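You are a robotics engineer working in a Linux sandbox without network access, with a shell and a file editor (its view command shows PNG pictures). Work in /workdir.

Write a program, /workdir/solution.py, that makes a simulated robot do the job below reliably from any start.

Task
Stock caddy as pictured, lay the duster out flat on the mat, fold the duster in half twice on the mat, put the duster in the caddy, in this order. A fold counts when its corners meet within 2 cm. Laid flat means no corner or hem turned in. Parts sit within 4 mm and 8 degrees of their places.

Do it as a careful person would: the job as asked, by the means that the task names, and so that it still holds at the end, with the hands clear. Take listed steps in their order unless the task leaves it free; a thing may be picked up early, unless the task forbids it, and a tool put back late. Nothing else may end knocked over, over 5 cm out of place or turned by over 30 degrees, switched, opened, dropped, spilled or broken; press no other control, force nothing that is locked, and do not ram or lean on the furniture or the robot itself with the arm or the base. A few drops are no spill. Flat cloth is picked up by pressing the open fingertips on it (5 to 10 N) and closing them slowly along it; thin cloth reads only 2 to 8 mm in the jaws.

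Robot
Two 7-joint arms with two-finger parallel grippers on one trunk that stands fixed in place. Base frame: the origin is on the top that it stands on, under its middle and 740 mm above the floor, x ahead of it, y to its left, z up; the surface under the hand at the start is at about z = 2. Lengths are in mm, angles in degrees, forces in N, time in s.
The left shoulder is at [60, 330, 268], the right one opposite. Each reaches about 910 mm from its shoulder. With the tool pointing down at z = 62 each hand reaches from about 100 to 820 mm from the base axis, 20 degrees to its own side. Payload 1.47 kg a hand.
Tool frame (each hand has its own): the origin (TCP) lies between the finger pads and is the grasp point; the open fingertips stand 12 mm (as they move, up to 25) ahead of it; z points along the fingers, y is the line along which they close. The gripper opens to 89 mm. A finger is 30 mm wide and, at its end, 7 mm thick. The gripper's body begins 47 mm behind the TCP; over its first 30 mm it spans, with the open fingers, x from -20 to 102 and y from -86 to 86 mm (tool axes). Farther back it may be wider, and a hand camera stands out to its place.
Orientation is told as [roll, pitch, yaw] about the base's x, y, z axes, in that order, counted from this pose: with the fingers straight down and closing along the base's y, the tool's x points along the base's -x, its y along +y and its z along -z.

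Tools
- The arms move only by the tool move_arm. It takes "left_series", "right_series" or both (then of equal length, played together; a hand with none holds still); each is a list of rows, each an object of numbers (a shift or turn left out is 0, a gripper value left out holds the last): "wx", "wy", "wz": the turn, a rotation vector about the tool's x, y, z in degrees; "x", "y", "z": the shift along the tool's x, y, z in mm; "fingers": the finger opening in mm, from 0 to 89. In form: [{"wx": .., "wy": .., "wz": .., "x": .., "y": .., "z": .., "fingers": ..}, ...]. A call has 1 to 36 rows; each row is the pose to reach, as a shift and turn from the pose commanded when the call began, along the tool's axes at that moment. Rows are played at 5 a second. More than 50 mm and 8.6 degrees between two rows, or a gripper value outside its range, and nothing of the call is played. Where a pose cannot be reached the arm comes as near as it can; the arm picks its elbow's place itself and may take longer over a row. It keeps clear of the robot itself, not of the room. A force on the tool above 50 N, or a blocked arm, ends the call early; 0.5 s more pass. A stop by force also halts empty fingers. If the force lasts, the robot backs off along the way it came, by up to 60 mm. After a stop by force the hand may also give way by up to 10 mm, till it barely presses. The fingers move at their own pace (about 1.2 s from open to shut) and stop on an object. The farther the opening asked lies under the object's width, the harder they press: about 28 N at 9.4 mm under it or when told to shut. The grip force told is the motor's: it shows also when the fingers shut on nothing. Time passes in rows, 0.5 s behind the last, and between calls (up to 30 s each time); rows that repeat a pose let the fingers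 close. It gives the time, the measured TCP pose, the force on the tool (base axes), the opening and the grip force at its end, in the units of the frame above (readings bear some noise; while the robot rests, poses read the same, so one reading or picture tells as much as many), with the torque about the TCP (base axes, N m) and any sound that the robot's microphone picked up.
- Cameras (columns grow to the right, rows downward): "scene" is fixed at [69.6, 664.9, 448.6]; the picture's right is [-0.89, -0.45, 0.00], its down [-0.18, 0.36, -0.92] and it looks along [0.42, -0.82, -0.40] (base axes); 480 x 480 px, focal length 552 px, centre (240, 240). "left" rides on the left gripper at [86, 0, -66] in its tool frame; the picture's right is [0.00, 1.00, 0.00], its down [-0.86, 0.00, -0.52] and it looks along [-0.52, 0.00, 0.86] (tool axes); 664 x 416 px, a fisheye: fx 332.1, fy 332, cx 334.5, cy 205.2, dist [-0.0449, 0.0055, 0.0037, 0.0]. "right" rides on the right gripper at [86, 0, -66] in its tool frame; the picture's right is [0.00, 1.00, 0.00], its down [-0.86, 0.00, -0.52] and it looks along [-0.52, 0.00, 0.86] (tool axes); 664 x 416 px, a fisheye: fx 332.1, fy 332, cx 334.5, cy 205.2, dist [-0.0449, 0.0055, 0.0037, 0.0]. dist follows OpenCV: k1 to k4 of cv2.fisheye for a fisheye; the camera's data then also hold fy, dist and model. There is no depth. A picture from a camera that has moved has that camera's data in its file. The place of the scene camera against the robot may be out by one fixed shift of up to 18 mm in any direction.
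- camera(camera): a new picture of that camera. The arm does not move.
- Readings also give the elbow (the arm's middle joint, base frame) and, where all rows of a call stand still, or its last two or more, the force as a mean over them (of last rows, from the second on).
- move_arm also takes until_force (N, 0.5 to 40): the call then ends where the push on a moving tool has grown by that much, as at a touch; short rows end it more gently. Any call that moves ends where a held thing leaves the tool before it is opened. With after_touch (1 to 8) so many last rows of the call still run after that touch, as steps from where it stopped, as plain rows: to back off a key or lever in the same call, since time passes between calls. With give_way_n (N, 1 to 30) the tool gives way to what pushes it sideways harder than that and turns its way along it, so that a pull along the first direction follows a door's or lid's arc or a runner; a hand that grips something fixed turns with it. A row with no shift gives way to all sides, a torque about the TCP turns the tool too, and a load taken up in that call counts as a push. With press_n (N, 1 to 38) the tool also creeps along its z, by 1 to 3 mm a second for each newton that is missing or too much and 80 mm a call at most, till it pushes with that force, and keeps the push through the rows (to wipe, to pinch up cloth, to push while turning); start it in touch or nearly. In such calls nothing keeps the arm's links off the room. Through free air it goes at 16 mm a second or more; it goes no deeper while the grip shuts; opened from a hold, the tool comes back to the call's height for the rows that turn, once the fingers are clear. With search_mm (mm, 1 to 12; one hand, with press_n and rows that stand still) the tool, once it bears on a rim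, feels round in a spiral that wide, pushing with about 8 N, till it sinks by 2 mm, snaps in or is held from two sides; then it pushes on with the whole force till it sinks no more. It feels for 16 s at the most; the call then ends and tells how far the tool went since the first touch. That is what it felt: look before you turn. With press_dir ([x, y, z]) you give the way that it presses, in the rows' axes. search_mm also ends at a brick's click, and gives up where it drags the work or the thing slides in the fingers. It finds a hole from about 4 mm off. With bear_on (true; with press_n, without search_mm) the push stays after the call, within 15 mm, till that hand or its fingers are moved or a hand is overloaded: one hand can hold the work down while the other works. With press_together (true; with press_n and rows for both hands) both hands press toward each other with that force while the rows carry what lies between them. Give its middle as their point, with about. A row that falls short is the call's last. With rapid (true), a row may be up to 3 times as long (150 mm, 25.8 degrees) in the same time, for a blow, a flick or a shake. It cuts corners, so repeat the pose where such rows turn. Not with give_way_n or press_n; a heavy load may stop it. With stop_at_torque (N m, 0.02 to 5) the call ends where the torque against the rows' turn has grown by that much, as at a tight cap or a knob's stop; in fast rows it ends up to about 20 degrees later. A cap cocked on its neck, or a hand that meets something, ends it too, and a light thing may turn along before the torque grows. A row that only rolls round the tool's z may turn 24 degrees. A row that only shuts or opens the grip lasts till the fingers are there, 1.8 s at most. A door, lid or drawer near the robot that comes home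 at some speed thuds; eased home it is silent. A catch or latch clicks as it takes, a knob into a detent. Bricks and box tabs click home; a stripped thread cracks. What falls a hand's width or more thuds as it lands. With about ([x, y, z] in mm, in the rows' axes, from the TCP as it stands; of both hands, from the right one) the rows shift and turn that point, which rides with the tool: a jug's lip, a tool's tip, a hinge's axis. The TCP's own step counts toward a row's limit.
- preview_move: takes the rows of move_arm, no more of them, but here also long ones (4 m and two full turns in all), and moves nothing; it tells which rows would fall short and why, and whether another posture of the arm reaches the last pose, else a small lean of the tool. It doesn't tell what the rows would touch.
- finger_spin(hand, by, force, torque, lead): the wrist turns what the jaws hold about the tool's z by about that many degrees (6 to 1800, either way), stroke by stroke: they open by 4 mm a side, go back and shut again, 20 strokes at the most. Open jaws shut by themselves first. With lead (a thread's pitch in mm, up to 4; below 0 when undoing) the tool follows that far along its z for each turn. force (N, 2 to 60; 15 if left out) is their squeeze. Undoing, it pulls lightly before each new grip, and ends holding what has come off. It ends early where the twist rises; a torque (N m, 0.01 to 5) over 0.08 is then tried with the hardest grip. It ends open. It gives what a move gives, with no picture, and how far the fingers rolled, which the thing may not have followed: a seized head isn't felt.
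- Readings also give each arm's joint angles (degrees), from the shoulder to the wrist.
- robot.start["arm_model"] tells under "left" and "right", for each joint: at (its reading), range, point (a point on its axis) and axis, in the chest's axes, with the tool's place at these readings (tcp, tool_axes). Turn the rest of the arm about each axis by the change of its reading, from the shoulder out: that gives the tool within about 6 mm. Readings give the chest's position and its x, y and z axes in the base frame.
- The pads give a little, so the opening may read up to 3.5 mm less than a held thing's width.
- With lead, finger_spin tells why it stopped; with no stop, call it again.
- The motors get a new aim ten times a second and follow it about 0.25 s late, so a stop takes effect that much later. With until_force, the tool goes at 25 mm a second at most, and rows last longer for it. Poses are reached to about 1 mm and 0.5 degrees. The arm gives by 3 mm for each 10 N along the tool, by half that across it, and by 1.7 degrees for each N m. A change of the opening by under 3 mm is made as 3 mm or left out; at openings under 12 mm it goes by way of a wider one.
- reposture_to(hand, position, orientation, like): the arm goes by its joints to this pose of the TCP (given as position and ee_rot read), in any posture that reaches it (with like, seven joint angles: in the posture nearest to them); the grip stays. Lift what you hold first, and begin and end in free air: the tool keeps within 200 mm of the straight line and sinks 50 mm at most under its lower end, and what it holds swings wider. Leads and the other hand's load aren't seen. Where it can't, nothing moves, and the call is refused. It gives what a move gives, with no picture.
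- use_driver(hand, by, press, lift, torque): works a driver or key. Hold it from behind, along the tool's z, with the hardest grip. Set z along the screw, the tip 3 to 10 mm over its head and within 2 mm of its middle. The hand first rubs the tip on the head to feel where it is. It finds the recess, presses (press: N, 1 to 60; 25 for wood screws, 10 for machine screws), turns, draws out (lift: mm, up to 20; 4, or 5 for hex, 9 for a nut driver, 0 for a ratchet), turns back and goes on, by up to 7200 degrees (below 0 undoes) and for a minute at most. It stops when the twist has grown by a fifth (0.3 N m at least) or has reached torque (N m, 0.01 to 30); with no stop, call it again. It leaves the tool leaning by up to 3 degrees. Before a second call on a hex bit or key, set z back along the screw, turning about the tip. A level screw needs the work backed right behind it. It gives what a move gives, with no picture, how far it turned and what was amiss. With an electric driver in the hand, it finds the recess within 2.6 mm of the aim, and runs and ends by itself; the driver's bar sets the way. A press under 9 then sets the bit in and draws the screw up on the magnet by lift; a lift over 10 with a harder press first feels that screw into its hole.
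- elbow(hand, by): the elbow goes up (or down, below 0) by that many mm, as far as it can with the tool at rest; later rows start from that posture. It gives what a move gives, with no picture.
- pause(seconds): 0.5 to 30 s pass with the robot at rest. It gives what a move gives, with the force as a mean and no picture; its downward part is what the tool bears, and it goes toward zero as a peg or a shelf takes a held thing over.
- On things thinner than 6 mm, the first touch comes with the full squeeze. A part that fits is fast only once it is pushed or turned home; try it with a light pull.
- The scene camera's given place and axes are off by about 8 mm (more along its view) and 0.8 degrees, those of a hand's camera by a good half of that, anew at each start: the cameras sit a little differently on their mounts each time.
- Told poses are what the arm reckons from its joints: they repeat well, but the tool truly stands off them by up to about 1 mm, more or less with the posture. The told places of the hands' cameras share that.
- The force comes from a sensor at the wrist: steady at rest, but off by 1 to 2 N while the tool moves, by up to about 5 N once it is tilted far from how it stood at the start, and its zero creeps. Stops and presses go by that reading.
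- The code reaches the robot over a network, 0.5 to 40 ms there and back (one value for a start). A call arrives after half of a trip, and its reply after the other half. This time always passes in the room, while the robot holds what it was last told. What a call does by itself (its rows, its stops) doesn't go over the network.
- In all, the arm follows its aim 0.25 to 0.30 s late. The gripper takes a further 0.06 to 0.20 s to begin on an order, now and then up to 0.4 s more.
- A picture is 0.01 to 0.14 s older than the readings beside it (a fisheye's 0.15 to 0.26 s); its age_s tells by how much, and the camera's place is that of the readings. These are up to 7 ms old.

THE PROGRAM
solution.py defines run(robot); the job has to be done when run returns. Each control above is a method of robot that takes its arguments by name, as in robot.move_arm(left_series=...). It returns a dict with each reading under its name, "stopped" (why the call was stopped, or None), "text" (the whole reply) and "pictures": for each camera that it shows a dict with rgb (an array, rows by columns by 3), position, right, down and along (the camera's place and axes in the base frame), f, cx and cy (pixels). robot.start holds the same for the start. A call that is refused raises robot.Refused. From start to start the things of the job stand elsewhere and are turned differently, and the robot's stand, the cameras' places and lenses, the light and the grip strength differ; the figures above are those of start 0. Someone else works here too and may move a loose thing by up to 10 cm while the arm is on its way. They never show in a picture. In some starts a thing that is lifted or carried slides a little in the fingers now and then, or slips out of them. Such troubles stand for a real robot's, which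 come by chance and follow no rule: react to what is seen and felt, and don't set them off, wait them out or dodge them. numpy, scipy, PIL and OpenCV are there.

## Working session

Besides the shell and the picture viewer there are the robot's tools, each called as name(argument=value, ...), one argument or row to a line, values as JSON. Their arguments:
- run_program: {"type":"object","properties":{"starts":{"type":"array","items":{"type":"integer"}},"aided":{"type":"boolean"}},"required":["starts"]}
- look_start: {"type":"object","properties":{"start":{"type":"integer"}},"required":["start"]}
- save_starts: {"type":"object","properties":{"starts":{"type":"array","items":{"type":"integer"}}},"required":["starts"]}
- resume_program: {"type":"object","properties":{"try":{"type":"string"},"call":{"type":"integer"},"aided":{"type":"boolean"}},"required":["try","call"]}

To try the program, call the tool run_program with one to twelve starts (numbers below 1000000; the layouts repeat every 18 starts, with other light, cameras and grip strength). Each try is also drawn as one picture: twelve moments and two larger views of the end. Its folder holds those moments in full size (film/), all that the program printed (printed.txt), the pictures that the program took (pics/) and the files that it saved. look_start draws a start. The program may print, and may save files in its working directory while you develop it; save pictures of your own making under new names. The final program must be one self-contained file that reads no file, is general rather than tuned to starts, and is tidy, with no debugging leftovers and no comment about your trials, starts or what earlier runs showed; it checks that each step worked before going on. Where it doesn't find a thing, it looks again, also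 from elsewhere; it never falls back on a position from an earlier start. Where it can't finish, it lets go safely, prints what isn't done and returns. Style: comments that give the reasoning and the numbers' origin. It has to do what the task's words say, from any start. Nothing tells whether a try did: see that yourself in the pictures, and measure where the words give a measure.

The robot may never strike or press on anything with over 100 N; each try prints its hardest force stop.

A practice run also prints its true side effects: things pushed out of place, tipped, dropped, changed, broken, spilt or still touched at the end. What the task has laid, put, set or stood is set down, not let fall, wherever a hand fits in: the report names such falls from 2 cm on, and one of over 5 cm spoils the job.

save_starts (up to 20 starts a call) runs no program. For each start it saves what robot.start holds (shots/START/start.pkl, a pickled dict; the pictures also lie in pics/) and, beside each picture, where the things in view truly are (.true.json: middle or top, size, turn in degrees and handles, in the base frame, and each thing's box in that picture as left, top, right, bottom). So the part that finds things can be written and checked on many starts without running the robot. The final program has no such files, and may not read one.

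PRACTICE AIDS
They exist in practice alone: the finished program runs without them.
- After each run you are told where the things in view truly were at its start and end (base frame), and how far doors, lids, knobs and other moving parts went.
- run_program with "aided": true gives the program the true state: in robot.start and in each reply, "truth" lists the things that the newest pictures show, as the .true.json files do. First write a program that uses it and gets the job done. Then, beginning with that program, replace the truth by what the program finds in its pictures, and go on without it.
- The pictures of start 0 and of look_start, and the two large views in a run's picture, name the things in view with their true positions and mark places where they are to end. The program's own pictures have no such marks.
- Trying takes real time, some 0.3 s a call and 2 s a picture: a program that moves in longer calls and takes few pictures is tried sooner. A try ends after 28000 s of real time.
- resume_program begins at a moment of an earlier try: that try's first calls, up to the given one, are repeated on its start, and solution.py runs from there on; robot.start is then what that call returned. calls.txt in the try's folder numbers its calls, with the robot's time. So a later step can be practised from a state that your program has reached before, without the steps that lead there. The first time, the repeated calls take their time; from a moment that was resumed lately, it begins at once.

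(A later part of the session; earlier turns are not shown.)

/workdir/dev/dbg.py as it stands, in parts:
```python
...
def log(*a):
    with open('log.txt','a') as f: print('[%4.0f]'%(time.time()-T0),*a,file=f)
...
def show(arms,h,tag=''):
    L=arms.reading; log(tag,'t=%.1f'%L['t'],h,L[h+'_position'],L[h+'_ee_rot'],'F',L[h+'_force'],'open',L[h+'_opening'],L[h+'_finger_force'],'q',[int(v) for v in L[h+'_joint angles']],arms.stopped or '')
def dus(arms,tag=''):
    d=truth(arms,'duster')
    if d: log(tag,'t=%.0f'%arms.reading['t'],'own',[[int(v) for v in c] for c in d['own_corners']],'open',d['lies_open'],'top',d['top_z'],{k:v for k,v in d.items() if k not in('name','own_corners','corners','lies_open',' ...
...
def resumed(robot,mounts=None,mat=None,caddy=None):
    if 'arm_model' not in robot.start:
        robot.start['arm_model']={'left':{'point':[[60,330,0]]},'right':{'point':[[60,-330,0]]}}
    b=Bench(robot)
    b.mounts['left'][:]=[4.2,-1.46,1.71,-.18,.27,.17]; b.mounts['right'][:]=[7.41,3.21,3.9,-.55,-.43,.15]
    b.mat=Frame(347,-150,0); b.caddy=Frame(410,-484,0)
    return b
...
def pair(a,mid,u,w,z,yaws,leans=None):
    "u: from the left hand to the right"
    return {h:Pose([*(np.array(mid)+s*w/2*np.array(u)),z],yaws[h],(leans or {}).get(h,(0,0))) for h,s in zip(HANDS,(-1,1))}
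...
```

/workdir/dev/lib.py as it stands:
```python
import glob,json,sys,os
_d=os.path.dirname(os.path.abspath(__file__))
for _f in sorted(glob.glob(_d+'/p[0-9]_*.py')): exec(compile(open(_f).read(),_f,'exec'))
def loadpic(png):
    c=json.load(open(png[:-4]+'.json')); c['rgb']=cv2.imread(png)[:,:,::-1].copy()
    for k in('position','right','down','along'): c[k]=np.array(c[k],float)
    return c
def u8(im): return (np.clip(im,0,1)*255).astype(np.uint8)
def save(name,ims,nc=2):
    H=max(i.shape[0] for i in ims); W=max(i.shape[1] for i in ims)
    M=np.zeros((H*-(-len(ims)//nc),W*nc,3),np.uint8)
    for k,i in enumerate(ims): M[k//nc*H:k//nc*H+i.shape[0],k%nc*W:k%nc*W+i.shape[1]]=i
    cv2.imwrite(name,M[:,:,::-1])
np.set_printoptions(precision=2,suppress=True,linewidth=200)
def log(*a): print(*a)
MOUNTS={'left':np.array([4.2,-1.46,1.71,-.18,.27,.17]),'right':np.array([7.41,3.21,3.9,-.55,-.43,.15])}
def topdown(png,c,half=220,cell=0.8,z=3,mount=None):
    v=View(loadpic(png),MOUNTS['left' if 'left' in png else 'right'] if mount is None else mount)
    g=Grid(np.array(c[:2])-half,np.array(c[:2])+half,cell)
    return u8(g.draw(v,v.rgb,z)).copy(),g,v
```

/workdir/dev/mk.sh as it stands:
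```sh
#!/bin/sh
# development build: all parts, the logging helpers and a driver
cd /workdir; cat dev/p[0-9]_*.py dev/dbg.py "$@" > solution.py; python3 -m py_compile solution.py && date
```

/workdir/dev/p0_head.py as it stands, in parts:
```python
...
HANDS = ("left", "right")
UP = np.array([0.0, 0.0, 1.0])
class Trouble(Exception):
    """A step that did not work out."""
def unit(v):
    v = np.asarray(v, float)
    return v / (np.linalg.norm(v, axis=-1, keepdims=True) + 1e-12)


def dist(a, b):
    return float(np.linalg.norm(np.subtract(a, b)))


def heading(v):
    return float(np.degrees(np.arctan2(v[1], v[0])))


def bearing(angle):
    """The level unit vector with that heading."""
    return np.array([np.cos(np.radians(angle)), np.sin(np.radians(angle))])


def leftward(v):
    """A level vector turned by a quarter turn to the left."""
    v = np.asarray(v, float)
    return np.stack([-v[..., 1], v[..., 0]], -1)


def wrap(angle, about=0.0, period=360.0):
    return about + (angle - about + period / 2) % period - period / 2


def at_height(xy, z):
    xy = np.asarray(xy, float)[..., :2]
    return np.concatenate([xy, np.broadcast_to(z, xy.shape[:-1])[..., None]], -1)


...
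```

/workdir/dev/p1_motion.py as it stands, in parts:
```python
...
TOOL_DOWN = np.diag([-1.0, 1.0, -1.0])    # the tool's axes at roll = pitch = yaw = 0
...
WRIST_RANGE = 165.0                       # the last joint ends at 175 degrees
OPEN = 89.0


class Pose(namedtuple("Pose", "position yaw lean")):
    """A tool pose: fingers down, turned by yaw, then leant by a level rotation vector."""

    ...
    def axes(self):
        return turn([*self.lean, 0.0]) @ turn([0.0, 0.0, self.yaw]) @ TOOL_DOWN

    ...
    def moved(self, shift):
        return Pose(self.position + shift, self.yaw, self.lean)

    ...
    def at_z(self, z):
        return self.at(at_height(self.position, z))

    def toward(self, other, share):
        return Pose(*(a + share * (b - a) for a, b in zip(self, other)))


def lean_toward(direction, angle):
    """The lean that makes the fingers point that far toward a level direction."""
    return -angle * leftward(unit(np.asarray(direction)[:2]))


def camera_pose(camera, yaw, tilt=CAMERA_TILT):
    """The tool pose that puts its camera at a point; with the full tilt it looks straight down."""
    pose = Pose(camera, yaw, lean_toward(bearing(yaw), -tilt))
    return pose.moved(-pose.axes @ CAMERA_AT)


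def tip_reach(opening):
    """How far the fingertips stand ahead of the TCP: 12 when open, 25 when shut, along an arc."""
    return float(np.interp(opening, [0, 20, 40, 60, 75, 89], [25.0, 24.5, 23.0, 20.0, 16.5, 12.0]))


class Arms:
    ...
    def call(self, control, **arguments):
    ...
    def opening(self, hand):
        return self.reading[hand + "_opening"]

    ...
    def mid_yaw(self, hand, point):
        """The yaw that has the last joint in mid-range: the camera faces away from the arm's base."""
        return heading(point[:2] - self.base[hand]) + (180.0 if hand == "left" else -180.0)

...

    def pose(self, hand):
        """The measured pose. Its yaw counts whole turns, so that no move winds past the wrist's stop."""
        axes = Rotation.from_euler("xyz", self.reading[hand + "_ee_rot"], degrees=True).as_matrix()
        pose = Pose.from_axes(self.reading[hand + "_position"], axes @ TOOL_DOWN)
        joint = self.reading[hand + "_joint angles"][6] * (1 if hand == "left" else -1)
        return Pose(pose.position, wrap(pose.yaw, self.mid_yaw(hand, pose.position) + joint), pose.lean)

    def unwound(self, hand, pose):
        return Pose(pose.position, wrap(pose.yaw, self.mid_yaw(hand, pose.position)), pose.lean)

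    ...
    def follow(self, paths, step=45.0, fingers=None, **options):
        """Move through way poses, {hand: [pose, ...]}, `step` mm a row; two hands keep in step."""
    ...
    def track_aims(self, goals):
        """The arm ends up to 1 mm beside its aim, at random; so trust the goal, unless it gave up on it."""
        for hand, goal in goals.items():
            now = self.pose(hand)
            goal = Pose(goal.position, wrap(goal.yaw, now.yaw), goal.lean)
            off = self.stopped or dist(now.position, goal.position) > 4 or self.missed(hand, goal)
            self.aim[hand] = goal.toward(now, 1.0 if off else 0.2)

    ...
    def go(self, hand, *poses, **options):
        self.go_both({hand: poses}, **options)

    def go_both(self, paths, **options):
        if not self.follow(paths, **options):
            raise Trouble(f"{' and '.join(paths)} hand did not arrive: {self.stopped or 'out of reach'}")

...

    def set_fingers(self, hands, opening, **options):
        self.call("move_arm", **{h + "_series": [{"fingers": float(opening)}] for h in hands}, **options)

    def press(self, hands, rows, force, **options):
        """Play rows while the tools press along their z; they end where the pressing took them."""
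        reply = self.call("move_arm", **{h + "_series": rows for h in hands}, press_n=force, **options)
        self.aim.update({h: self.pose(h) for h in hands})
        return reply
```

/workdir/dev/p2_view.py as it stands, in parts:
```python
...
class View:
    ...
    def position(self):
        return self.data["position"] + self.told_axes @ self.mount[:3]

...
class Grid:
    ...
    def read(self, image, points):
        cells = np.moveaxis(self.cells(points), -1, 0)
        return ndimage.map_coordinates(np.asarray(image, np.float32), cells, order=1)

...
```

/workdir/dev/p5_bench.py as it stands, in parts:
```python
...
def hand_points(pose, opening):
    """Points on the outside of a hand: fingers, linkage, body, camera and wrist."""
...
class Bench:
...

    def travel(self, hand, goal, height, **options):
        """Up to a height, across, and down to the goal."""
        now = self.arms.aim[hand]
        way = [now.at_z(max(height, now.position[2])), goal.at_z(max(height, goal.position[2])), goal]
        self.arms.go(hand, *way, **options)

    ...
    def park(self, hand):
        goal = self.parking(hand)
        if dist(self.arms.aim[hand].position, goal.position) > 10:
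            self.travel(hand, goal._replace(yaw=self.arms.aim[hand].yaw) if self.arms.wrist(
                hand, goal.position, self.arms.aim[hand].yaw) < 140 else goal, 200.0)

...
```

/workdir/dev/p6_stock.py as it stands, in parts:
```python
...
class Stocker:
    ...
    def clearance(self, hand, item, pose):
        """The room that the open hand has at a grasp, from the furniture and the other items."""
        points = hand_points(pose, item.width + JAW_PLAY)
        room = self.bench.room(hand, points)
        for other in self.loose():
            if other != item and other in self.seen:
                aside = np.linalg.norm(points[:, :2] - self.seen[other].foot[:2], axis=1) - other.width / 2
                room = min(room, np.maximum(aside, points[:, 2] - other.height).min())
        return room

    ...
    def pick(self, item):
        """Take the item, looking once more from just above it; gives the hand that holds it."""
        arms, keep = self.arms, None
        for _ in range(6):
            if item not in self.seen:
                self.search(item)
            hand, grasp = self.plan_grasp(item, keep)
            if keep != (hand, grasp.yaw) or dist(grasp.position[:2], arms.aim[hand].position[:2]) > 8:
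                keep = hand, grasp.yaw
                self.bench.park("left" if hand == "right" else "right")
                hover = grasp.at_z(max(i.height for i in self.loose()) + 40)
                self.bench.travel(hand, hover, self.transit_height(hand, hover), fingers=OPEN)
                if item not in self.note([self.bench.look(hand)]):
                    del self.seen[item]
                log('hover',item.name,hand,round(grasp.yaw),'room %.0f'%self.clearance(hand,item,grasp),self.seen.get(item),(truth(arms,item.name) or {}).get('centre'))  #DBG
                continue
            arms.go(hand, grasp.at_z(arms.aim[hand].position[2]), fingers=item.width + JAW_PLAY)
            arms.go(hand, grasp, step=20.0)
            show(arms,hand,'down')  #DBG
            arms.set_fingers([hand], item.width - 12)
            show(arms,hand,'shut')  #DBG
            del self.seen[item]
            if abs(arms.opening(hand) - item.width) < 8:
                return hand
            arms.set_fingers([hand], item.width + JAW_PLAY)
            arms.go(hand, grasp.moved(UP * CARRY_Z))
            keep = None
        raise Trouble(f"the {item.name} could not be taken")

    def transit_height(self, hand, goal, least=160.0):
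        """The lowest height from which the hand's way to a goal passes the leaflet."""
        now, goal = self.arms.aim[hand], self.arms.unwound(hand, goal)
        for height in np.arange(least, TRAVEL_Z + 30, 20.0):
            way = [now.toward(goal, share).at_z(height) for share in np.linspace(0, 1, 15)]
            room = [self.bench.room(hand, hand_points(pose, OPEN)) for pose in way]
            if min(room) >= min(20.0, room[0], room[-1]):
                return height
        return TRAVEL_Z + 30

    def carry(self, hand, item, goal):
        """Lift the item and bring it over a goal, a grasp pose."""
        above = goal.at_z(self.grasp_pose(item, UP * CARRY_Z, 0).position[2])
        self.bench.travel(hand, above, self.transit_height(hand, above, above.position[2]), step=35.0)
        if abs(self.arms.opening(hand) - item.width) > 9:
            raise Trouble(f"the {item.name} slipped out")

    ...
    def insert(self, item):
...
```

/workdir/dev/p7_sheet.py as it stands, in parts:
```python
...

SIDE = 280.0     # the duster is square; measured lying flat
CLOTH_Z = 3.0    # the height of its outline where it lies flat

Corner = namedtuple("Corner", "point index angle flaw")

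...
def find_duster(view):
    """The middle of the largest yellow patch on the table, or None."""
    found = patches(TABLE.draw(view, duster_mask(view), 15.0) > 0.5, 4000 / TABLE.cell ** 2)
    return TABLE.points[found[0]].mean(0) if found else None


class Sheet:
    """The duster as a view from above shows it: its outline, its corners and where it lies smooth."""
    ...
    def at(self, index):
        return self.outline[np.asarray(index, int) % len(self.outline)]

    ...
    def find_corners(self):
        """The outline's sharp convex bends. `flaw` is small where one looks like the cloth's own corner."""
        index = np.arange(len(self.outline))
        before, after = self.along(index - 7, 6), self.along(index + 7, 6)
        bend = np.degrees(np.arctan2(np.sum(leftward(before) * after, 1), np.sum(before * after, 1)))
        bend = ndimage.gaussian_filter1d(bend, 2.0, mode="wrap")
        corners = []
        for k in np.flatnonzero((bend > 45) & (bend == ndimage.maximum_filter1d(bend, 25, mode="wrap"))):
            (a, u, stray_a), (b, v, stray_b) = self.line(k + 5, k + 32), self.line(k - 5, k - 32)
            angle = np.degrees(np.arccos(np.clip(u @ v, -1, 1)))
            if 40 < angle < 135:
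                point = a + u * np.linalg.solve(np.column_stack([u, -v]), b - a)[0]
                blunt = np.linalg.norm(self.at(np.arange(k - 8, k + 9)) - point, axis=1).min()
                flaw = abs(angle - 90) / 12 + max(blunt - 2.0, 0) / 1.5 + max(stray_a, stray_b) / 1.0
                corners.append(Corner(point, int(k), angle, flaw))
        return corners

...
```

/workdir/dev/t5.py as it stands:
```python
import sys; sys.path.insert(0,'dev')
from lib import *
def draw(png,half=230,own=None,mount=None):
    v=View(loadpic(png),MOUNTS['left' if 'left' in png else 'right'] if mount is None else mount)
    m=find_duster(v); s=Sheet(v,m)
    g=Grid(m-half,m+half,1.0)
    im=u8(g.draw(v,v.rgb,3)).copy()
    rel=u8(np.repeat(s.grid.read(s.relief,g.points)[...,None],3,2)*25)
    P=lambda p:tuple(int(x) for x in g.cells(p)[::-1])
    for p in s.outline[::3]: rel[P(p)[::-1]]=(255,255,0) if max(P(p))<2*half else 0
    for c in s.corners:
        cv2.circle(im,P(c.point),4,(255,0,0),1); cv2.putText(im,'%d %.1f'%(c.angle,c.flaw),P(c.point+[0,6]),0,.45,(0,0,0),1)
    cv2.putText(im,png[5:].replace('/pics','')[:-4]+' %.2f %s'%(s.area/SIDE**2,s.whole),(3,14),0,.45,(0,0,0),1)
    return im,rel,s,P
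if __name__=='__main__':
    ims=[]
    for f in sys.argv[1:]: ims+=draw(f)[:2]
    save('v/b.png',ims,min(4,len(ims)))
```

resume_program(
  try="013_start0",
  call=219,
  aided=true,
)

```text
start 0: the program ran to its end; ended at 410 s after 10 calls; force stops 0; side effects: duster is still touched; picture: runs/014_start0/film.png
truly, at the start (base frame, mm): screen spray middle [449.0, 274.0, 58.0], turned 85.0 degrees; swab tube middle [626.0, 182.0, 45.0], turned -84.0 degrees; air blower middle [498.0, 130.0, 54.0], turned -149.0 degrees; keyboard brush middle [426.0, 58.0, 48.0], turned -137.0 degrees; putty pot middle [402.0, 115.0, 30.0], turned 148.0 degrees; duster middle [184.0, 205.0, 17.0], its own corners [[280.0, 258.0, 1.0], [250.0, 203.0, 29.0], [96.0, 129.0, 1.0], [108.0, 250.0, 17.0]], 25% lying open; mat top [347.0, -150.0, 2.0], turned -90.0 degrees; caddy top [288.0, -475.0, 4.0], turned -90.0 degrees; leaflet middle [643.0, -158.0, 133.0], turned -89.0 degrees
truly, at the end (base frame, mm): screen spray middle [410.0, -394.0, 62.0], turned 60.0 degrees; swab tube middle [410.0, -439.0, 49.0], turned -114.0 degrees; air blower middle [409.0, -488.0, 58.0], turned -157.0 degrees; keyboard brush middle [410.0, -536.0, 52.0], turned -167.0 degrees; putty pot middle [410.0, -576.0, 34.0], turned 118.0 degrees; duster middle [379.0, 149.0, 259.0], its own corners [[381.0, 100.0, 438.0], [327.0, 120.0, 203.0], [390.0, 192.0, 90.0], [396.0, 115.0, 200.0]], 14% lying open; mat top [347.0, -150.0, 2.0], turned -90.0 degrees
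```

```bash
cd /workdir; R=$(ls -d runs/* | tail -1); cut -c1-200 $R/log.txt; python3 - <<E
import cv2,numpy as np,glob
ims=[cv2.resize(cv2.imread(f)[::-1,::-1][20:,200:460],None,fx=1.6,fy=1.6,interpolation=cv2.INTER_CUBIC) for f in sorted(glob.glob('$R/pics/*left.png'))[-4:]]
cv2.imwrite('v/a.png',np.hstack(ims))
E
```

```text
[  57]  t=404 own [[381, 100, 413], [330, 120, 178], [392, 191, 65], [397, 118, 174]] open 0.14 top 413.0 
[  60]  t=404 own [[381, 100, 413], [334, 115, 178], [392, 190, 65], [402, 117, 175]] open 0.14 top 413.0 
[  60]  t=404.5 right [380.7, 129.5, 426.9] [-0.3, 0.1, -89.9] F [-0.2, 0.0, 0.1] open 2.3 5.9 q [30, 31, 47, 48, -23, 108, -24] 
[  65]  t=406 own [[381, 100, 413], [329, 123, 178], [397, 192, 66], [396, 117, 174]] open 0.14 top 413.0 
[  65]  t=405.5 right [380.7, 129.5, 426.9] [-0.3, 0.1, -89.9] F [-0.1, 0.0, 0.1] open 2.3 6.5 q [30, 31, 47, 48, -23, 108, -24] 
[  68]  t=407 own [[381, 100, 413], [331, 116, 178], [388, 190, 65], [398, 118, 174]] open 0.14 top 413.0 
[  68]  t=406.6 right [380.7, 129.5, 426.9] [-0.3, 0.1, -89.9] F [-0.1, -0.1, 0.2] open 2.3 6.0 q [30, 31, 47, 48, -23, 108, -24] 
[  68]  -0.75]
left_ft_torque: [-0.11, -0.01, 0.0]
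left_opening: 88.4
left_finger_force: 0.0
left_joint angles: [-135.4, 39.2, 117.8, 145.9, 16.8, 64.8, 73.1]
left_elbow: [-26.0, 479.9, 511.0]
right_position: [380.7, 129.5, 426.9]
right_ee_rot: [-0.3, 0.1, -89.9]
right_force: [-0.1, -0.1, 0.2]
right_mean force: [-0.08, 0.0, 0.1]
right_ft_torque: [0.02, 0.0, 0.0]
right_opening: 2.3
right_finger_force: 6.0
right_joint angles: [30.3, 31.3, 47.8, 48.1, -23.6, 108.1, -24.2]
right_elbow: [198.2, -204.0, 500.0]
chest position: [0.1, 0.0, 268.2]
chest axes: [[1.0, 0.0, 0.0], [0.0, 1.0, 0.0], [0.0, 0.0, 1.0]]
[  71]  t=408 own [[381, 100, 438], [329, 118, 204], [391, 189, 90], [398, 118, 200]] open 0.14 top 438.0 
[  77]  t=410 own [[381, 100, 438], [327, 120, 203], [390, 192, 90], [396, 115, 200]] open 0.14 top 438.0 
```

View /workdir/v/a.png

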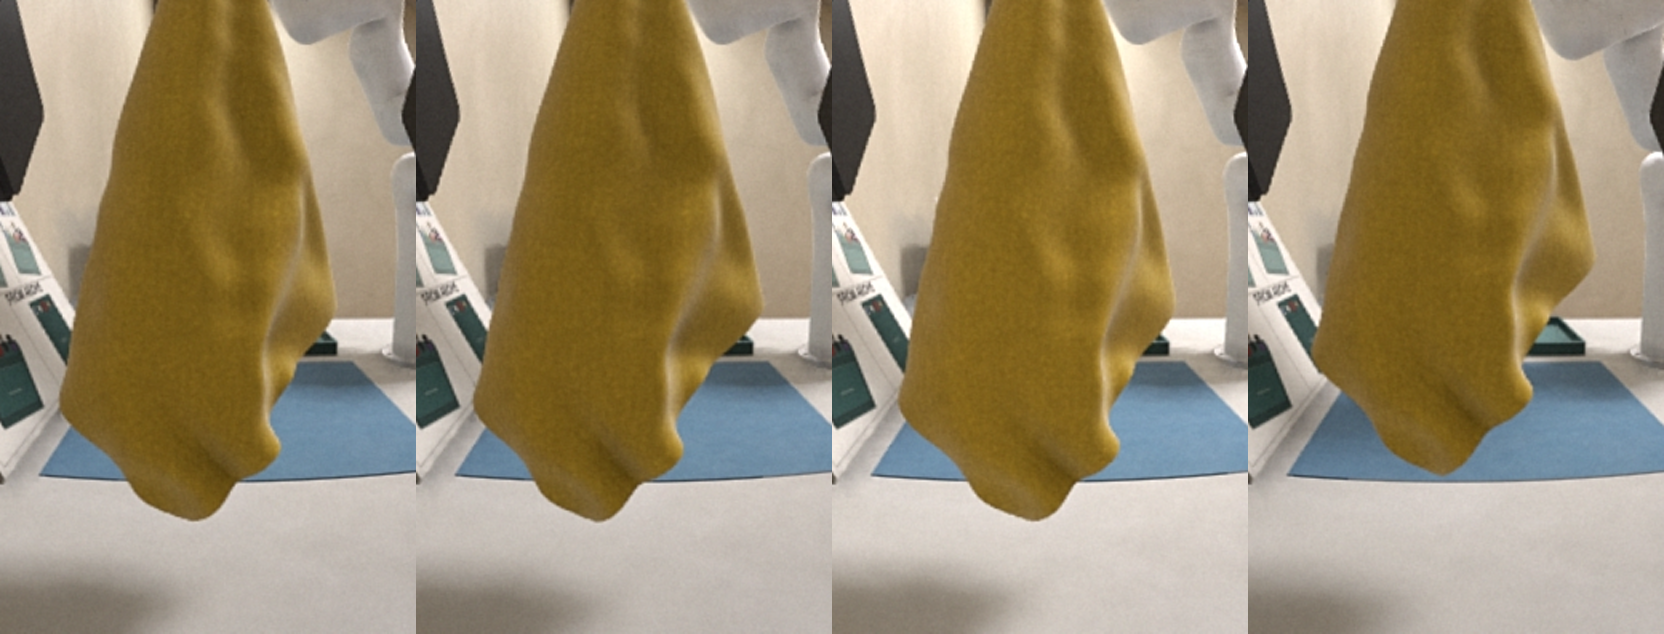

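```bash
cd /workdir; sed -n '181,200p' runs/012_start0/calls.txt | tr '\n' ';'; cat > dev/c5.py <<'E'
def run(robot):
    b=resumed(robot); a=b.arms; cam=lambda c: a.call('camera',camera=c)
    cam('scene'); cam('right'); dus(a)
    w=152; Y={'left':270,'right':-90}; U=(0,-1)
    L={'left':lean_toward(U,15),'right':lean_toward(U,-15)}
    G=pair(a,(450,60),U,w+12,360,Y,L); S=dict(a.aim)
    for s in (0.2,0.4,0.6,0.8,1.0):
        a.go_both({h:[S[h].toward(a.unwound(h,G[h]),s)] for h in HANDS},step=30); dus(a); cam('scene')
        for h in HANDS: show(a,h)
E
dev/mk.sh dev/c5.py
```

```text
181 327.1 s move_arm;182 328.2 s move_arm;183 329.2 s pause;184 329.2 s camera;185 331.4 s move_arm;186 332.7 s elbow;187 333.5 s elbow;188 335.0 s move_arm;189 336.3 s move_arm;190 343.2 s move_arm;191 344.4 s move_arm;192 347.8 s move_arm;193 348.9 s elbow;194 351.2 s move_arm;195 352.4 s move_arm;196 359.4 s move_arm;197 362.3 s move_arm;198 362.3 s camera;199 364.5 s move_arm;200 365.7 s pause;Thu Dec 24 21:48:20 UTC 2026
```

resume_program(
  try="012_start0",
  call=196,
  aided=true,
)

```text
start 0: the program ran to its end; ended at 366 s after 12 calls; force stops 0; side effects: duster is still touched; picture: runs/015_start0/film.png
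truly, at the start (base frame, mm): screen spray middle [449.0, 274.0, 58.0], turned 85.0 degrees; swab tube middle [626.0, 182.0, 45.0], turned -84.0 degrees; air blower middle [498.0, 130.0, 54.0], turned -149.0 degrees; keyboard brush middle [426.0, 58.0, 48.0], turned -137.0 degrees; putty pot middle [402.0, 115.0, 30.0], turned 148.0 degrees; duster middle [184.0, 205.0, 17.0], its own corners [[280.0, 258.0, 1.0], [250.0, 203.0, 29.0], [96.0, 129.0, 1.0], [108.0, 250.0, 17.0]], 25% lying open; mat top [347.0, -150.0, 2.0], turned -90.0 degrees; caddy top [288.0, -475.0, 4.0], turned -90.0 degrees; leaflet middle [643.0, -158.0, 133.0], turned -89.0 degrees
truly, at the end (base frame, mm): screen spray middle [410.0, -394.0, 62.0], turned 60.0 degrees; swab tube middle [410.0, -439.0, 49.0], turned -114.0 degrees; air blower middle [409.0, -488.0, 58.0], turned -157.0 degrees; keyboard brush middle [410.0, -536.0, 52.0], turned -167.0 degrees; duster middle [450.0, 27.0, 260.0], its own corners [[449.0, -68.0, 124.0], [489.0, -69.0, 259.0], [447.0, 141.0, 276.0], [456.0, 150.0, 167.0]], 14% lying open; mat top [347.0, -150.0, 2.0], turned -90.0 degrees; leaflet middle [643.0, -158.0, 133.0], turned -89.0 degrees
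```

```bash
cd /workdir; R=$(ls -d runs/* | tail -1); cut -c1-200 $R/log.txt; python3 - <<E
import cv2,numpy as np,glob
fs=sorted(glob.glob('$R/pics/*scene.png'))[-6:]
ims=[cv2.resize(cv2.imread(f)[max(0,250-50*k):][:230,70:300],None,fx=1.8,fy=1.8,interpolation=cv2.INTER_CUBIC) for k,f in enumerate(fs)]
r=cv2.imread(sorted(glob.glob('$R/pics/*right.png'))[-1])[:414]
cv2.imwrite('v/a.png',np.vstack([np.hstack(ims[:3]+[r]),np.hstack(ims[3:]+[r*0])]))
E
```

```text
[  83]  t=359 own [[512, -18, 21], [483, -3, 2], [521, 241, 1], [450, 116, 2]] open 0.4 top 40.0 
[  89]  t=361 own [[469, -53, 2], [523, -13, 1], [467, 215, 17], [458, 110, 2]] open 0.32 top 86.0 
[  90]  t=360.7 left [479.5, 212.1, 95.4] [0.0, -19.0, -85.7] F [0.5, 0.0, -0.6] open 2.3 3.6 q [-73, 28, 81, 139, -16, 33, 114] 
[  90]  t=360.7 right [490.4, 51.0, 89.4] [0.1, 2.9, -85.7] F [0.5, 0.1, 0.4] open 2.3 3.9 q [24, 29, 19, 103, -9, 47, -47] 
[  97]  t=363 own [[469, -53, 3], [514, -29, 67], [473, 196, 77], [505, 111, 1]] open 0.23 top 152.0 
[  98]  t=362.8 left [472.5, 194.4, 161.4] [-0.2, -17.9, -87.2] F [0.5, 0.2, -0.1] open 2.3 2.7 q [-86, 26, 100, 135, -12, 44, 115] 
[  98]  t=362.8 right [482.0, 33.3, 159.9] [0.7, 5.9, -87.3] F [0.2, 0.1, 0.4] open 2.3 4.5 q [19, 18, 21, 107, -3, 51, -50] 
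[ 103]  t=364 own [[470, -62, 2], [507, -49, 134], [464, 179, 145], [471, 185, 38]] open 0.15 top 219.0 
[ 104]  t=363.9 left [465.5, 177.4, 228.7] [0.2, -17.1, -88.1] F [0.6, 0.2, -0.1] open 2.3 3.6 q [-93, 29, 114, 130, -13, 55, 120] 
[ 104]  t=363.9 right [471.2, 15.5, 226.0] [0.6, 8.8, -88.0] F [0.4, 0.2, 0.5] open 2.3 4.7 q [15, 9, 23, 108, 3, 57, -55] 
[ 108]  t=365 own [[456, -62, 61], [495, -59, 196], [454, 159, 209], [469, 168, 102]] open 0.15 top 283.0 
[ 109]  t=365.1 left [457.8, 159.7, 293.9] [-0.1, -16.1, -89.0] F [0.7, 0.4, -0.5] open 2.3 4.3 q [-94, 29, 121, 122, -12, 66, 124] 
[ 109]  t=365.1 right [460.4, -3.6, 293.0] [0.2, 12.1, -89.2] F [0.1, -0.1, 0.4] open 2.3 4.4 q [13, 1, 22, 106, 10, 64, -59] 
[ 114]  t=366 own [[447, -69, 124], [487, -71, 259], [447, 142, 276], [456, 151, 167]] open 0.14 top 349.0 
[ 115]  t=366.3 left [449.7, 142.4, 360.1] [0.0, -15.1, -89.9] F [0.0, 0.3, -0.5] open 2.3 3.4 q [-92, 28, 125, 111, -10, 76, 126] 
[ 115]  t=366.3 right [450.6, -21.9, 358.7] [0.0, 14.9, -90.3] F [0.2, 0.1, -0.4] open 2.3 4.1 q [11, -3, 20, 102, 14, 73, -60] 
```

View /workdir/v/a.png

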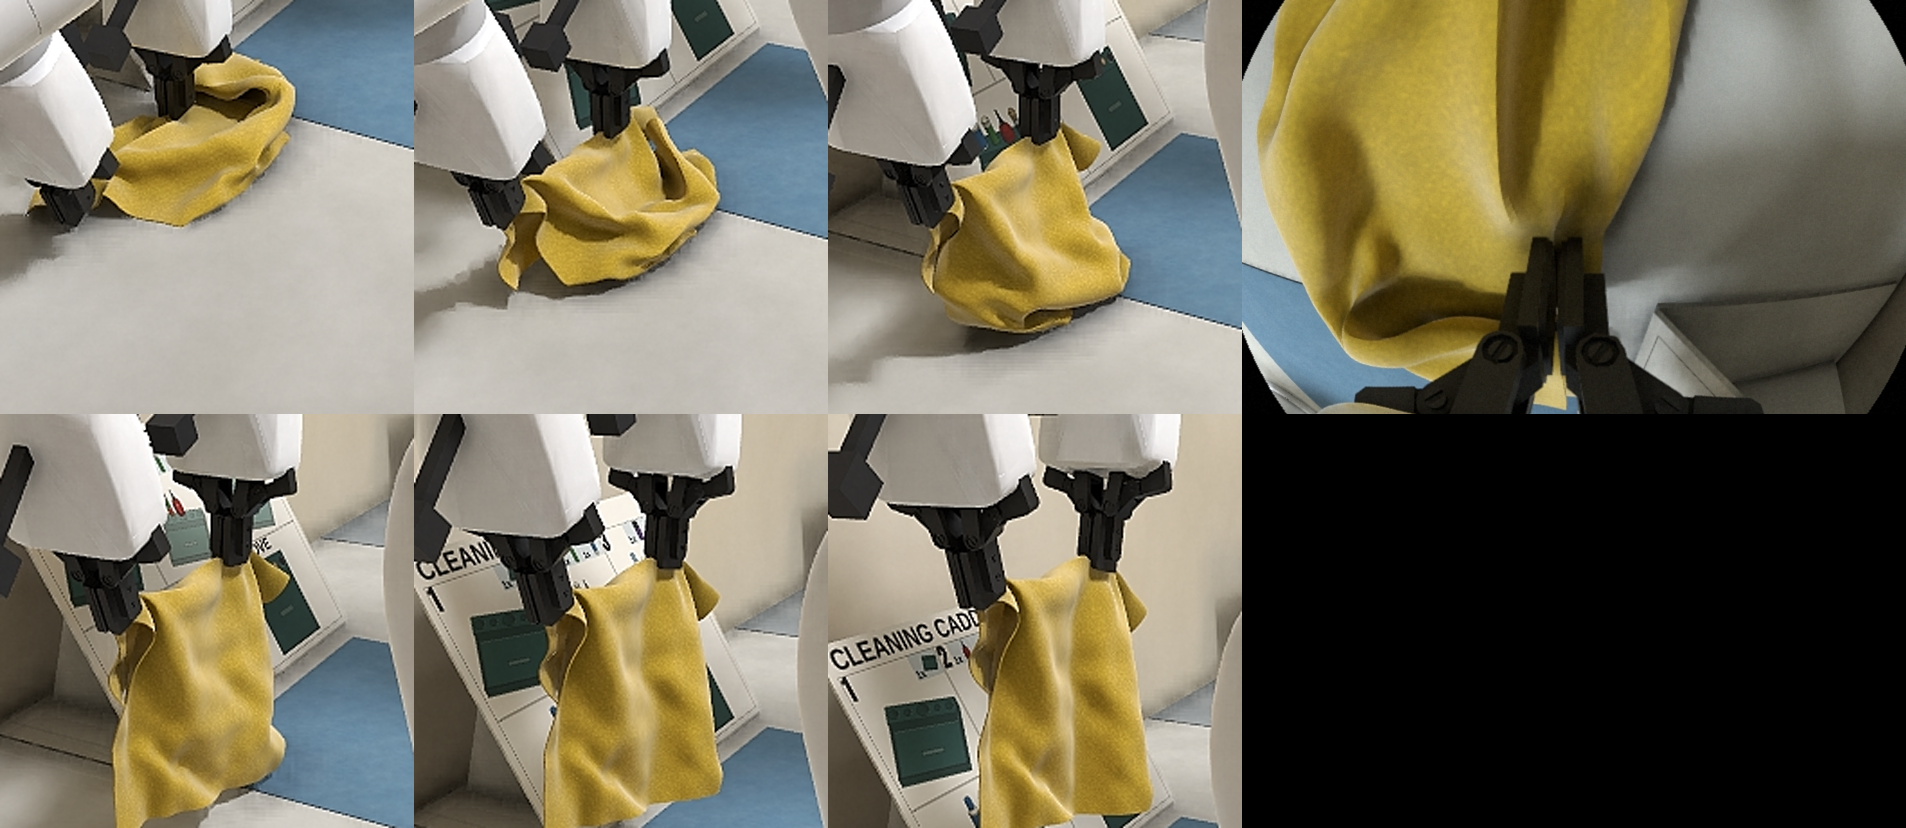

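```bash
cd /workdir; python3 - <<'E'
import re
s=open('dev/p1_motion.py').read()
s=s.replace('''    def set_fingers(self''','''    def square_up(self, hand):
        """Undo the elbow's drift, which brings joints to their stops and swings the wrist toward the other arm."""
        joints, pose = self.reading[hand + "_joint angles"], self.aim[hand]
        if abs(joints[2]) > 35 or abs(joints[4]) > 25:
            side = 1 if hand == "left" else -1
            upright = [-side * heading(pose.position[:2] - self.base[hand]), 0.0, 0.0, joints[3], 0.0, joints[5],
                       side * (pose.yaw - self.mid_yaw(hand, pose.position))]
            angles = Rotation.from_matrix(pose.axes @ TOOL_DOWN).as_euler("xyz", degrees=True)
            t=self.reading['t']  #DBG
            try:
                self.call("reposture_to", hand=hand, position=pose.position.tolist(), orientation=angles.tolist(),
                          like=[float(angle) for angle in upright])
            except Trouble as why:
                log(why)  #DBG
                return
            show(self,hand,'squared from %s in %.1f'%(np.round(joints),self.reading['t']-t))  #DBG
            self.track_aims({hand: pose})

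    def set_fingers(self''')
open('dev/p1_motion.py','w').write(s)
s=open('dev/p7_sheet.py').read()
s=s.replace('SIDE = 280.0 ','SIDE = 272.0 ').replace('"point index angle flaw"','"point inward index angle flaw"').replace('Corner(point, int(k)','Corner(point, unit(u + v), int(k)')
open('dev/p7_sheet.py','w').write(s)
E
cat > dev/p8_lay.py <<'E'
# ---------------------------------------------------------------------------------------------
# Handling the duster
# ---------------------------------------------------------------------------------------------

PINCH = 26.0        # the opening from which a pleat is pinched up
PINCH_FORCE = 7.0   # the middle of the 5 to 10 N advised
CORNER_INSET = 28.0  # from a corner's tip along its diagonal: both fingertips then stand on the cloth
SHUT_Z = tip_reach(0) + CLOTH_Z  # the TCP's height with shut fingers on the cloth
CLEAR_Z = 130.0     # an empty hand passes over the duster at this height


def other(hand):
    return "left" if hand == "right" else "right"


class ClothHands:
    """The moves that all work on the duster is made of."""

    def __init__(self, bench):
        self.bench, self.arms = bench, bench.arms

    def move(self, hand, goal, least=CLEAR_Z, **options):
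        self.bench.travel(hand, goal, self.bench.transit_height(hand, goal, least), **options)

    def look(self, hand, middle, yaw, height=430.0):
        """A view straight down. The duster is put into the picture's upper part, away from the fingers."""
        for _ in range(3):
            eye = at_height(np.asarray(middle)[:2] + 45 * bearing(yaw), height)
            self.move(hand, camera_pose(eye, yaw), fingers=OPEN)
            view = self.bench.look(hand)
            found = find_duster(view)
            if found is None:
                raise Trouble("the duster is not in view")
            if dist(found, middle[:2]) < 90:
                break
            middle = found
        sheet = Sheet(view, found)
        dus(self.arms,'LOOK area %.2f'%(sheet.area/SIDE**2))  #DBG
        log([(c.point.round(),round(c.angle),round(c.flaw,1)) for c in sheet.corners])  #DBG
        return sheet

    def corner_grip(self, hand, corner):
        """The jaws close across the corner's diagonal, with the camera over the cloth."""
        point = corner.point + CORNER_INSET * corner.inward
        middle = self.arms.mid_yaw(hand, point)
        yaw = np.clip(wrap(heading(-corner.inward), middle), middle - WRIST_RANGE + 10, middle + WRIST_RANGE - 10)
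        return Pose(at_height(point, SHUT_Z), yaw)

    def pinch(self, grips, opening=PINCH):
        """Press the open fingertips on the cloth and close them along it; true if all hands hold some."""
        arms = self.arms
        for hand, grip in grips.items():
            self.move(hand, grip.at_z(CLEAR_Z + 40), fingers=opening)
            arms.square_up(hand)
        arms.go_both({h: [grip.moved(UP * 14)] for h, grip in grips.items()})
        for hand, grip in grips.items():
            arms.follow({hand: [grip.moved(UP * -8)]}, step=5.0, until_force=2.5)
            show(arms,hand,'touch')  #DBG
        arms.press(grips, [{"fingers": float(f)} for f in (opening, opening / 2, 0)], PINCH_FORCE)
        for hand in grips: show(arms,hand,'pinched')  #DBG
        dus(arms)  #DBG
        return all(self.holds(hand) for hand in grips)

    def holds(self, hand):
        return self.arms.opening(hand) > 0.9

    def release(self, hands, opening=PINCH):
        """Open the fingers lightly pressed on the cloth, which spreads the pleat out again."""
        arms = self.arms
        arms.press(hands, [{"fingers": float(f)} for f in (0, opening)], 3.0)
        for hand in hands: show(arms,hand,'released')  #DBG
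        arms.go_both({h: [arms.aim[h].at_z(CLEAR_Z)] for h in hands})
        dus(arms)  #DBG

    def span(self):
        return dist(*(self.arms.aim[h].position[:2] for h in HANDS))

    def both(self, middle, z, line, width, yaws):
        """Poses for both hands `width` apart; `line` is the heading from the right hand to the left."""
        return {h: Pose(at_height(np.asarray(middle) + side * width / 2 * bearing(line), z), yaws[h])
                for h, side in zip(HANDS, (1, -1))}

    def carry(self, *stations, step=28.0):
        self.arms.go_both({h: [station[h] for station in stations] for h in stations[0]}, step=step)

    def tauten(self, most):
        """Draw the hands apart until the cloth between them is just taut; gives their distance."""
        arms = self.arms
        along = at_height(unit((arms.aim["left"].position - arms.aim["right"].position)[:2]), 0.0)
        room = max(most - self.span(), 2.0) / 2
        arms.follow({h: [arms.aim[h].moved(side * room * along)] for h, side in zip(HANDS, (1, -1))},
                    step=2.5, until_force=1.5)
        for hand in HANDS: show(arms,hand,'taut %.0f'%self.span())  #DBG
        return self.span() - (4.0 if arms.stopped else 0.0)


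class Spreader(ClothHands):
    """Opens the heap and lays the duster flat on the mat."""

    def trail(self):
        """Hang the duster from the right hand and draw it out along the table, to the right."""
        arms = self.arms
        x = min(350.0, self.bench.mat.x + 70)
        self.carry({"right": arms.aim["right"].at_z(200)}, {"right": Pose([x, 200, 430], -90)})
        arms.call("pause", seconds=0.5)
        dus(arms,'hanging')  #DBG
        self.carry(*({"right": Pose([x, y, z], -90)} for y, z in ((200, 400), (-150, 45), (-180, SHUT_Z + 6))))
        return self.look("left", (x, 20), 270)

    def hang_askew(self, sheet, tip):
        arms = self.arms
        index = tip.index - 75
        along = sheet.along(index)
        grip = Pose(at_height(sheet.at(index) + 22 * leftward(along), SHUT_Z), wrap(heading(along), 200, 180))
        self.pinch({"left": grip})
        yaws = {h: arms.aim[h].yaw for h in HANDS}
        far = min(450.0, self.bench.mat.x + 150)
        self.carry(self.both((far - 100, 0), 290, 90, self.span(), yaws))
        width = self.tauten(340)
        dus(arms,'askew'); arms.call('camera',camera='scene')  #DBG
        self.carry(self.both((far - 235, 0), 280, 90, width, yaws))
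        arms.call("pause", seconds=0.5)
        self.carry(*(self.both((x, 0), z, 90, width, yaws) for x, z in ((far - 235, 250), (far - 25, 45), (far, SHUT_Z + 6))))
        self.release(["left"])
        return self.look("left", (far - 110, 0), 270)

    def lay_on_mat(self):
        arms, mat = self.arms, self.bench.mat
        yaws = {"left": 45.0, "right": -225.0}
        width = self.span()
        line = heading(arms.aim["left"].position - arms.aim["right"].position)
        self.carry({h: arms.aim[h].at_z(310) for h in HANDS})
        turns = [self.both((330, -40), 310, line * s, width, {h: yaws[h] + s * (arms.aim[h].yaw - yaws[h]) for h in HANDS})
                 for s in np.linspace(0.8, 0, 5)]
        self.carry(*turns)
        width = self.tauten(250)
        dus(arms,'hem'); arms.call('camera',camera='scene')  #DBG
        x, end = mat.x + 15, mat.y + 135
        self.carry(self.both((x, end - 275), 310, 0, width, yaws))
        arms.call("pause", seconds=0.5)
        for hand in HANDS: show(arms,hand,'start')  #DBG
        self.carry(*(self.both((x, y), z, 0, width, yaws) for y, z in ((end - 275, 280), (end - 25, 45), (end, SHUT_Z + 6))))
        dus(arms,'laid'); arms.call('camera',camera='scene')  #DBG
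        self.release(HANDS)


E
python3 - <<'E'
s=open('/workdir/dev/p6_stock.py').read()
i=s.index('    def transit_height'); j=s.index('    def carry')
fn=s[i:j]
s=s[:i]+s[j:]; s=s.replace('self.transit_height','self.bench.transit_height')
open('/workdir/dev/p6_stock.py','w').write(s)
b=open('/workdir/dev/p5_bench.py').read()
b=b.replace('    def travel(',fn.replace('self.bench.room','self.room')+'    def travel(')
open('/workdir/dev/p5_bench.py','w').write(b)
E
cat > dev/c6.py <<'E'
def run(robot):
    b=resumed(robot); a=b.arms; f=Spreader(b)
    a.go('right',a.aim['right'].at_z(330),Pose([380,-300,330],-200))
    s=f.look('left',(200,190),150,350)
    c=min(s.corners,key=lambda c:dist(c.point,(280,258)))
    b.park('left')
    for k in range(3):
        f.pinch({'right':f.corner_grip('right',c)})
        s=f.trail()
        A=a.aim['right'].position[:2]
        c=max(s.corners,key=lambda c:dist(c.point,A)); log('diag',dist(c.point,A))
        if dist(c.point,A)>335: break
        f.release(['right']); b.park('left')
    s=f.hang_askew(s,c)
    A=a.aim['right'].position[:2]
    c=min(s.corners,key=lambda c:dist(c.point,A+250*bearing(144))); log('side',dist(c.point,A))
    f.pinch({'left':f.corner_grip('left',c)})
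    f.lay_on_mat()
    b.park('right')
    f.look('left',(362,-130),250)
E
dev/mk.sh dev/c6.py
```

```text
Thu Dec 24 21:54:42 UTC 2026
```

resume_program(
  try="008_start0",
  call=134,
  aided=true,
)

```text
start 0: the program crashed; ended at 242 s after 2 calls; force stops 0; side effects: none; picture: runs/016_start0/film.png
truly, at the start (base frame, mm): screen spray middle [449.0, 274.0, 58.0], turned 85.0 degrees; swab tube middle [626.0, 182.0, 45.0], turned -84.0 degrees; air blower middle [498.0, 130.0, 54.0], turned -149.0 degrees; keyboard brush middle [426.0, 58.0, 48.0], turned -137.0 degrees; putty pot middle [402.0, 115.0, 30.0], turned 148.0 degrees; duster middle [184.0, 205.0, 17.0], its own corners [[280.0, 258.0, 1.0], [250.0, 203.0, 29.0], [96.0, 129.0, 1.0], [108.0, 250.0, 17.0]], 25% lying open; mat top [347.0, -150.0, 2.0], turned -90.0 degrees; caddy top [288.0, -475.0, 4.0], turned -90.0 degrees; leaflet middle [643.0, -158.0, 133.0], turned -89.0 degrees
truly, at the end (base frame, mm): screen spray middle [410.0, -394.0, 62.0], turned 60.0 degrees; swab tube middle [410.0, -439.0, 49.0], turned -114.0 degrees; air blower middle [409.0, -488.0, 58.0], turned -157.0 degrees; keyboard brush middle [410.0, -536.0, 52.0], turned -167.0 degrees; putty pot middle [410.0, -576.0, 34.0], turned 118.0 degrees; duster middle [184.0, 205.0, 17.0], its own corners [[280.0, 258.0, 1.0], [250.0, 203.0, 29.0], [96.0, 129.0, 1.0], [108.0, 250.0, 17.0]], 25% lying open; mat top [347.0, -150.0, 2.0], turned -90.0 degrees; caddy top [284.0, -483.0, 4.0], turned -90.0 degrees; caddy middle [313.0, -483.0, 15.0], turned -90.0 degrees; leaflet middle [643.0, -158.0, 133.0], turned -89.0 degrees
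Traceback (most recent call last):
  File "solution.py", line 1270, in run
    s=f.look('left',(200,190),150,350)
  File "solution.py", line 1082, in look
    self.move(hand, camera_pose(eye, yaw), fingers=OPEN)
    ~~~~~~~~~^^^^^^^^^^^^^^^^^^^^^^^^^^^^^^^^^^^^^^^^^^^
  File "solution.py", line 1076, in move
    self.bench.travel(hand, goal, self.bench.transit_height(hand, goal, least), **options)
    ~~~~~~~~~~~~~~~~~^^^^^^^^^^^^^^^^^^^^^^^^^^^^^^^^^^^^^^^^^^^^^^^^^^^^^^^^^^^^^^^^^^^^^
  File "solution.py", line 733, in travel
    self.arms.go(hand, *way, **options)
    ~~~~~~~~~~~~^^^^^^^^^^^^^^^^^^^^^^^
  File "solution.py", line 215, in go
    self.go_both({hand: poses}, **options)
    ~~~~~~~~~~~~^^^^^^^^^^^^^^^^^^^^^^^^^^
  File "solution.py", line 219, in go_both
    raise Trouble(f"{' and '.join(paths)} hand did not arrive: {self.stopped or 'out of reach'}")
<run_path>.Trouble: left hand did not arrive: out of reach
```

```bash
cd /workdir; cat > dev/rep.sh <<'E'
#!/bin/sh
# the newest run: its log and a montage of its duster maps
cd /workdir; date; R=${1:-$(ls -d runs/* | tail -1)}; sed 's/stopped in row.*as was asked/STOP/; s/; the commanded pose.*//' $R/log.txt | cut -c1-210
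rm -f v/a.png; python3 dev/t6.py $R
E
chmod +x dev/rep.sh; cat > dev/t6.py <<'E'
import sys; sys.path.insert(0,'dev')
from t5 import *
R=sys.argv[1]; ims=[]
fs=sorted(glob.glob(R+'/pics/*.png'))
if len(sys.argv)>2: fs=[f for f in fs if int(os.path.basename(f)[:3])>=int(sys.argv[2])]
for f in fs:
    if 'scene' in f: im=cv2.resize(cv2.imread(f)[:,:,::-1],(400,400),interpolation=cv2.INTER_AREA); cv2.putText(im,os.path.basename(f),(3,14),0,.45,(255,0,0),1); ims.append(im)
    else:
        try: ims.append(draw(f,200)[0])
        except Exception as e: pass
ims=ims[-12:]
save('v/a.png',ims,min(4,len(ims)))
E
dev/rep.sh
```

```text
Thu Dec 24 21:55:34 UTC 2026sed: can't read runs/016_start0/log.txt: No such file or directory
Traceback (most recent call last):
  File "/workdir/dev/t6.py", line 12, in <module>
    save('v/a.png',ims,min(4,len(ims)))
    ~~~~^^^^^^^^^^^^^^^^^^^^^^^^^^^^^^^
  File "/workdir/dev/lib.py", line 10, in save
    H=max(i.shape[0] for i in ims); W=max(i.shape[1] for i in ims)
ValueError: max() iterable argument is empty
```

```bash
cd /workdir; python3 - <<'E'
s=open('dev/p1_motion.py').read()
s=s.replace('''    def pose(self, hand):''','''    def ease(self, hand, pose):
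        """How far a pose is from the limits of the upright arm, in mm or degrees; below 0 it is beyond one."""
        wrist = pose.position - WRIST_BEHIND * pose.axes[:, 2]
        radius = self.radius(hand, wrist)
        stretch = np.hypot(radius - WRIST_OFFSET, wrist[2] - SHOULDER_Z)
        return min(radius - 160, stretch - STRETCH[0], STRETCH[1] - stretch,
                   WRIST_RANGE - self.wrist(hand, wrist, pose.yaw))

    def pose(self, hand):''')
s=s.replace('''OPEN = 89.0
''','''OPEN = 89.0
# From the arm model: the sixth joint lies 247 mm behind the TCP and 76 mm aside, toward the base,
# and the elbow's range lets it be 139 to 648 mm from the shoulder.
WRIST_BEHIND, WRIST_OFFSET, SHOULDER_Z, STRETCH = 247.0, 76.0, 268.0, (135.0, 640.0)
''')
open('dev/p1_motion.py','w').write(s)
s=open('dev/p8_lay.py').read()
i=s.index('    def look('); j=s.index('            view = self.bench.look(hand)')
s=s[:i]+'''    def viewpoint(self, hand, eye):
        """The pose for a view from `eye` that needs least turning and keeps the hand clear of all else."""
        arms = self.arms

        def cost(pose):
            apart = dist(*(p.position[:2] - 150 * p.axes[:2, 2] for p in (pose, arms.aim[other(hand)])))
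            limits = arms.ease(hand, pose) - 10, self.bench.room(hand, hand_points(pose, OPEN)) - 15, apart - 280
            return abs(arms.unwound(hand, pose).yaw - arms.aim[hand].yaw) - 10 * sum(min(x, 0) for x in limits)

        # With this tilt what lies under the camera shows above the picture's middle, clear of the fingers.
        return min((camera_pose(eye, yaw, 23.0) for yaw in range(0, 360, 10)), key=cost)

    def look(self, hand, middle, height=430.0):
        """The duster, seen from straight above."""
        for _ in range(3):
            self.move(hand, self.viewpoint(hand, at_height(middle, height)), fingers=OPEN)
'''+s[j:]
s=s.replace('(x, 20), 270)','(x, 20))').replace('0), 270)','0))')
open('dev/p8_lay.py','w').write(s)
s=open('dev/c6.py').read()
s=s.replace("s=f.look('left',(200,190),150,350)","s=f.look('right',(200,190),350)").replace(",250)\n",")\n").replace("    a.go('right',a.aim['right'].at_z(330),Pose([380,-300,330],-200))\n","")
open('dev/c6.py','w').write(s)
E
dev/mk.sh dev/c6.py
```

```text
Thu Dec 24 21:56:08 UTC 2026
```

resume_program(
  try="008_start0",
  call=134,
  aided=true,
)

```text
start 0: the program crashed; ended at 240 s after 1 calls; force stops 0; side effects: none; picture: runs/017_start0/film.png
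truly, at the start (base frame, mm): screen spray middle [449.0, 274.0, 58.0], turned 85.0 degrees; swab tube middle [626.0, 182.0, 45.0], turned -84.0 degrees; air blower middle [498.0, 130.0, 54.0], turned -149.0 degrees; keyboard brush middle [426.0, 58.0, 48.0], turned -137.0 degrees; putty pot middle [402.0, 115.0, 30.0], turned 148.0 degrees; duster middle [184.0, 205.0, 17.0], its own corners [[280.0, 258.0, 1.0], [250.0, 203.0, 29.0], [96.0, 129.0, 1.0], [108.0, 250.0, 17.0]], 25% lying open; mat top [347.0, -150.0, 2.0], turned -90.0 degrees; caddy top [288.0, -475.0, 4.0], turned -90.0 degrees; leaflet middle [643.0, -158.0, 133.0], turned -89.0 degrees
truly, at the end (base frame, mm): screen spray middle [410.0, -394.0, 62.0], turned 60.0 degrees; swab tube middle [410.0, -439.0, 49.0], turned -114.0 degrees; air blower middle [409.0, -488.0, 58.0], turned -157.0 degrees; keyboard brush middle [410.0, -536.0, 52.0], turned -167.0 degrees; putty pot middle [410.0, -576.0, 34.0], turned 118.0 degrees; duster middle [184.0, 205.0, 17.0], its own corners [[280.0, 258.0, 1.0], [250.0, 203.0, 29.0], [96.0, 129.0, 1.0], [108.0, 250.0, 17.0]], 25% lying open; mat top [347.0, -150.0, 2.0], turned -90.0 degrees; caddy top [284.0, -483.0, 4.0], turned -90.0 degrees; red t-shirt middle [348.0, 587.0, 30.0], its own corners (two of the hem, then the upper outer ends) [[313.0, 598.0, 2.0], [323.0, 656.0, 2.0], [304.0, 619.0, 23.0], [383.0, 587.0, 2.0]], the middle of its top edge [381.0, 651.0, 2.0], 21% lying open
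Traceback (most recent call last):
  File "solution.py", line 1291, in run
    s=f.look('right',(200,190),350)
  File "solution.py", line 1104, in look
    self.move(hand, self.viewpoint(hand, at_height(middle, height)), fingers=OPEN)
    ~~~~~~~~~^^^^^^^^^^^^^^^^^^^^^^^^^^^^^^^^^^^^^^^^^^^^^^^^^^^^^^^^^^^^^^^^^^^^^
  File "solution.py", line 1087, in move
    self.bench.travel(hand, goal, self.bench.transit_height(hand, goal, least), **options)
    ~~~~~~~~~~~~~~~~~^^^^^^^^^^^^^^^^^^^^^^^^^^^^^^^^^^^^^^^^^^^^^^^^^^^^^^^^^^^^^^^^^^^^^
  File "solution.py", line 744, in travel
    self.arms.go(hand, *way, **options)
    ~~~~~~~~~~~~^^^^^^^^^^^^^^^^^^^^^^^
  File "solution.py", line 226, in go
    self.go_both({hand: poses}, **options)
    ~~~~~~~~~~~~^^^^^^^^^^^^^^^^^^^^^^^^^^
  File "solution.py", line 230, in go_both
    raise Trouble(f"{' and '.join(paths)} hand did not arrive: {self.stopped or 'out of reach'}")
<run_path>.Trouble: right hand did not arrive: stopped in row 25 (left hand): the arm was blocked (arm near the other arm); the commanded pose is now the measured one
```

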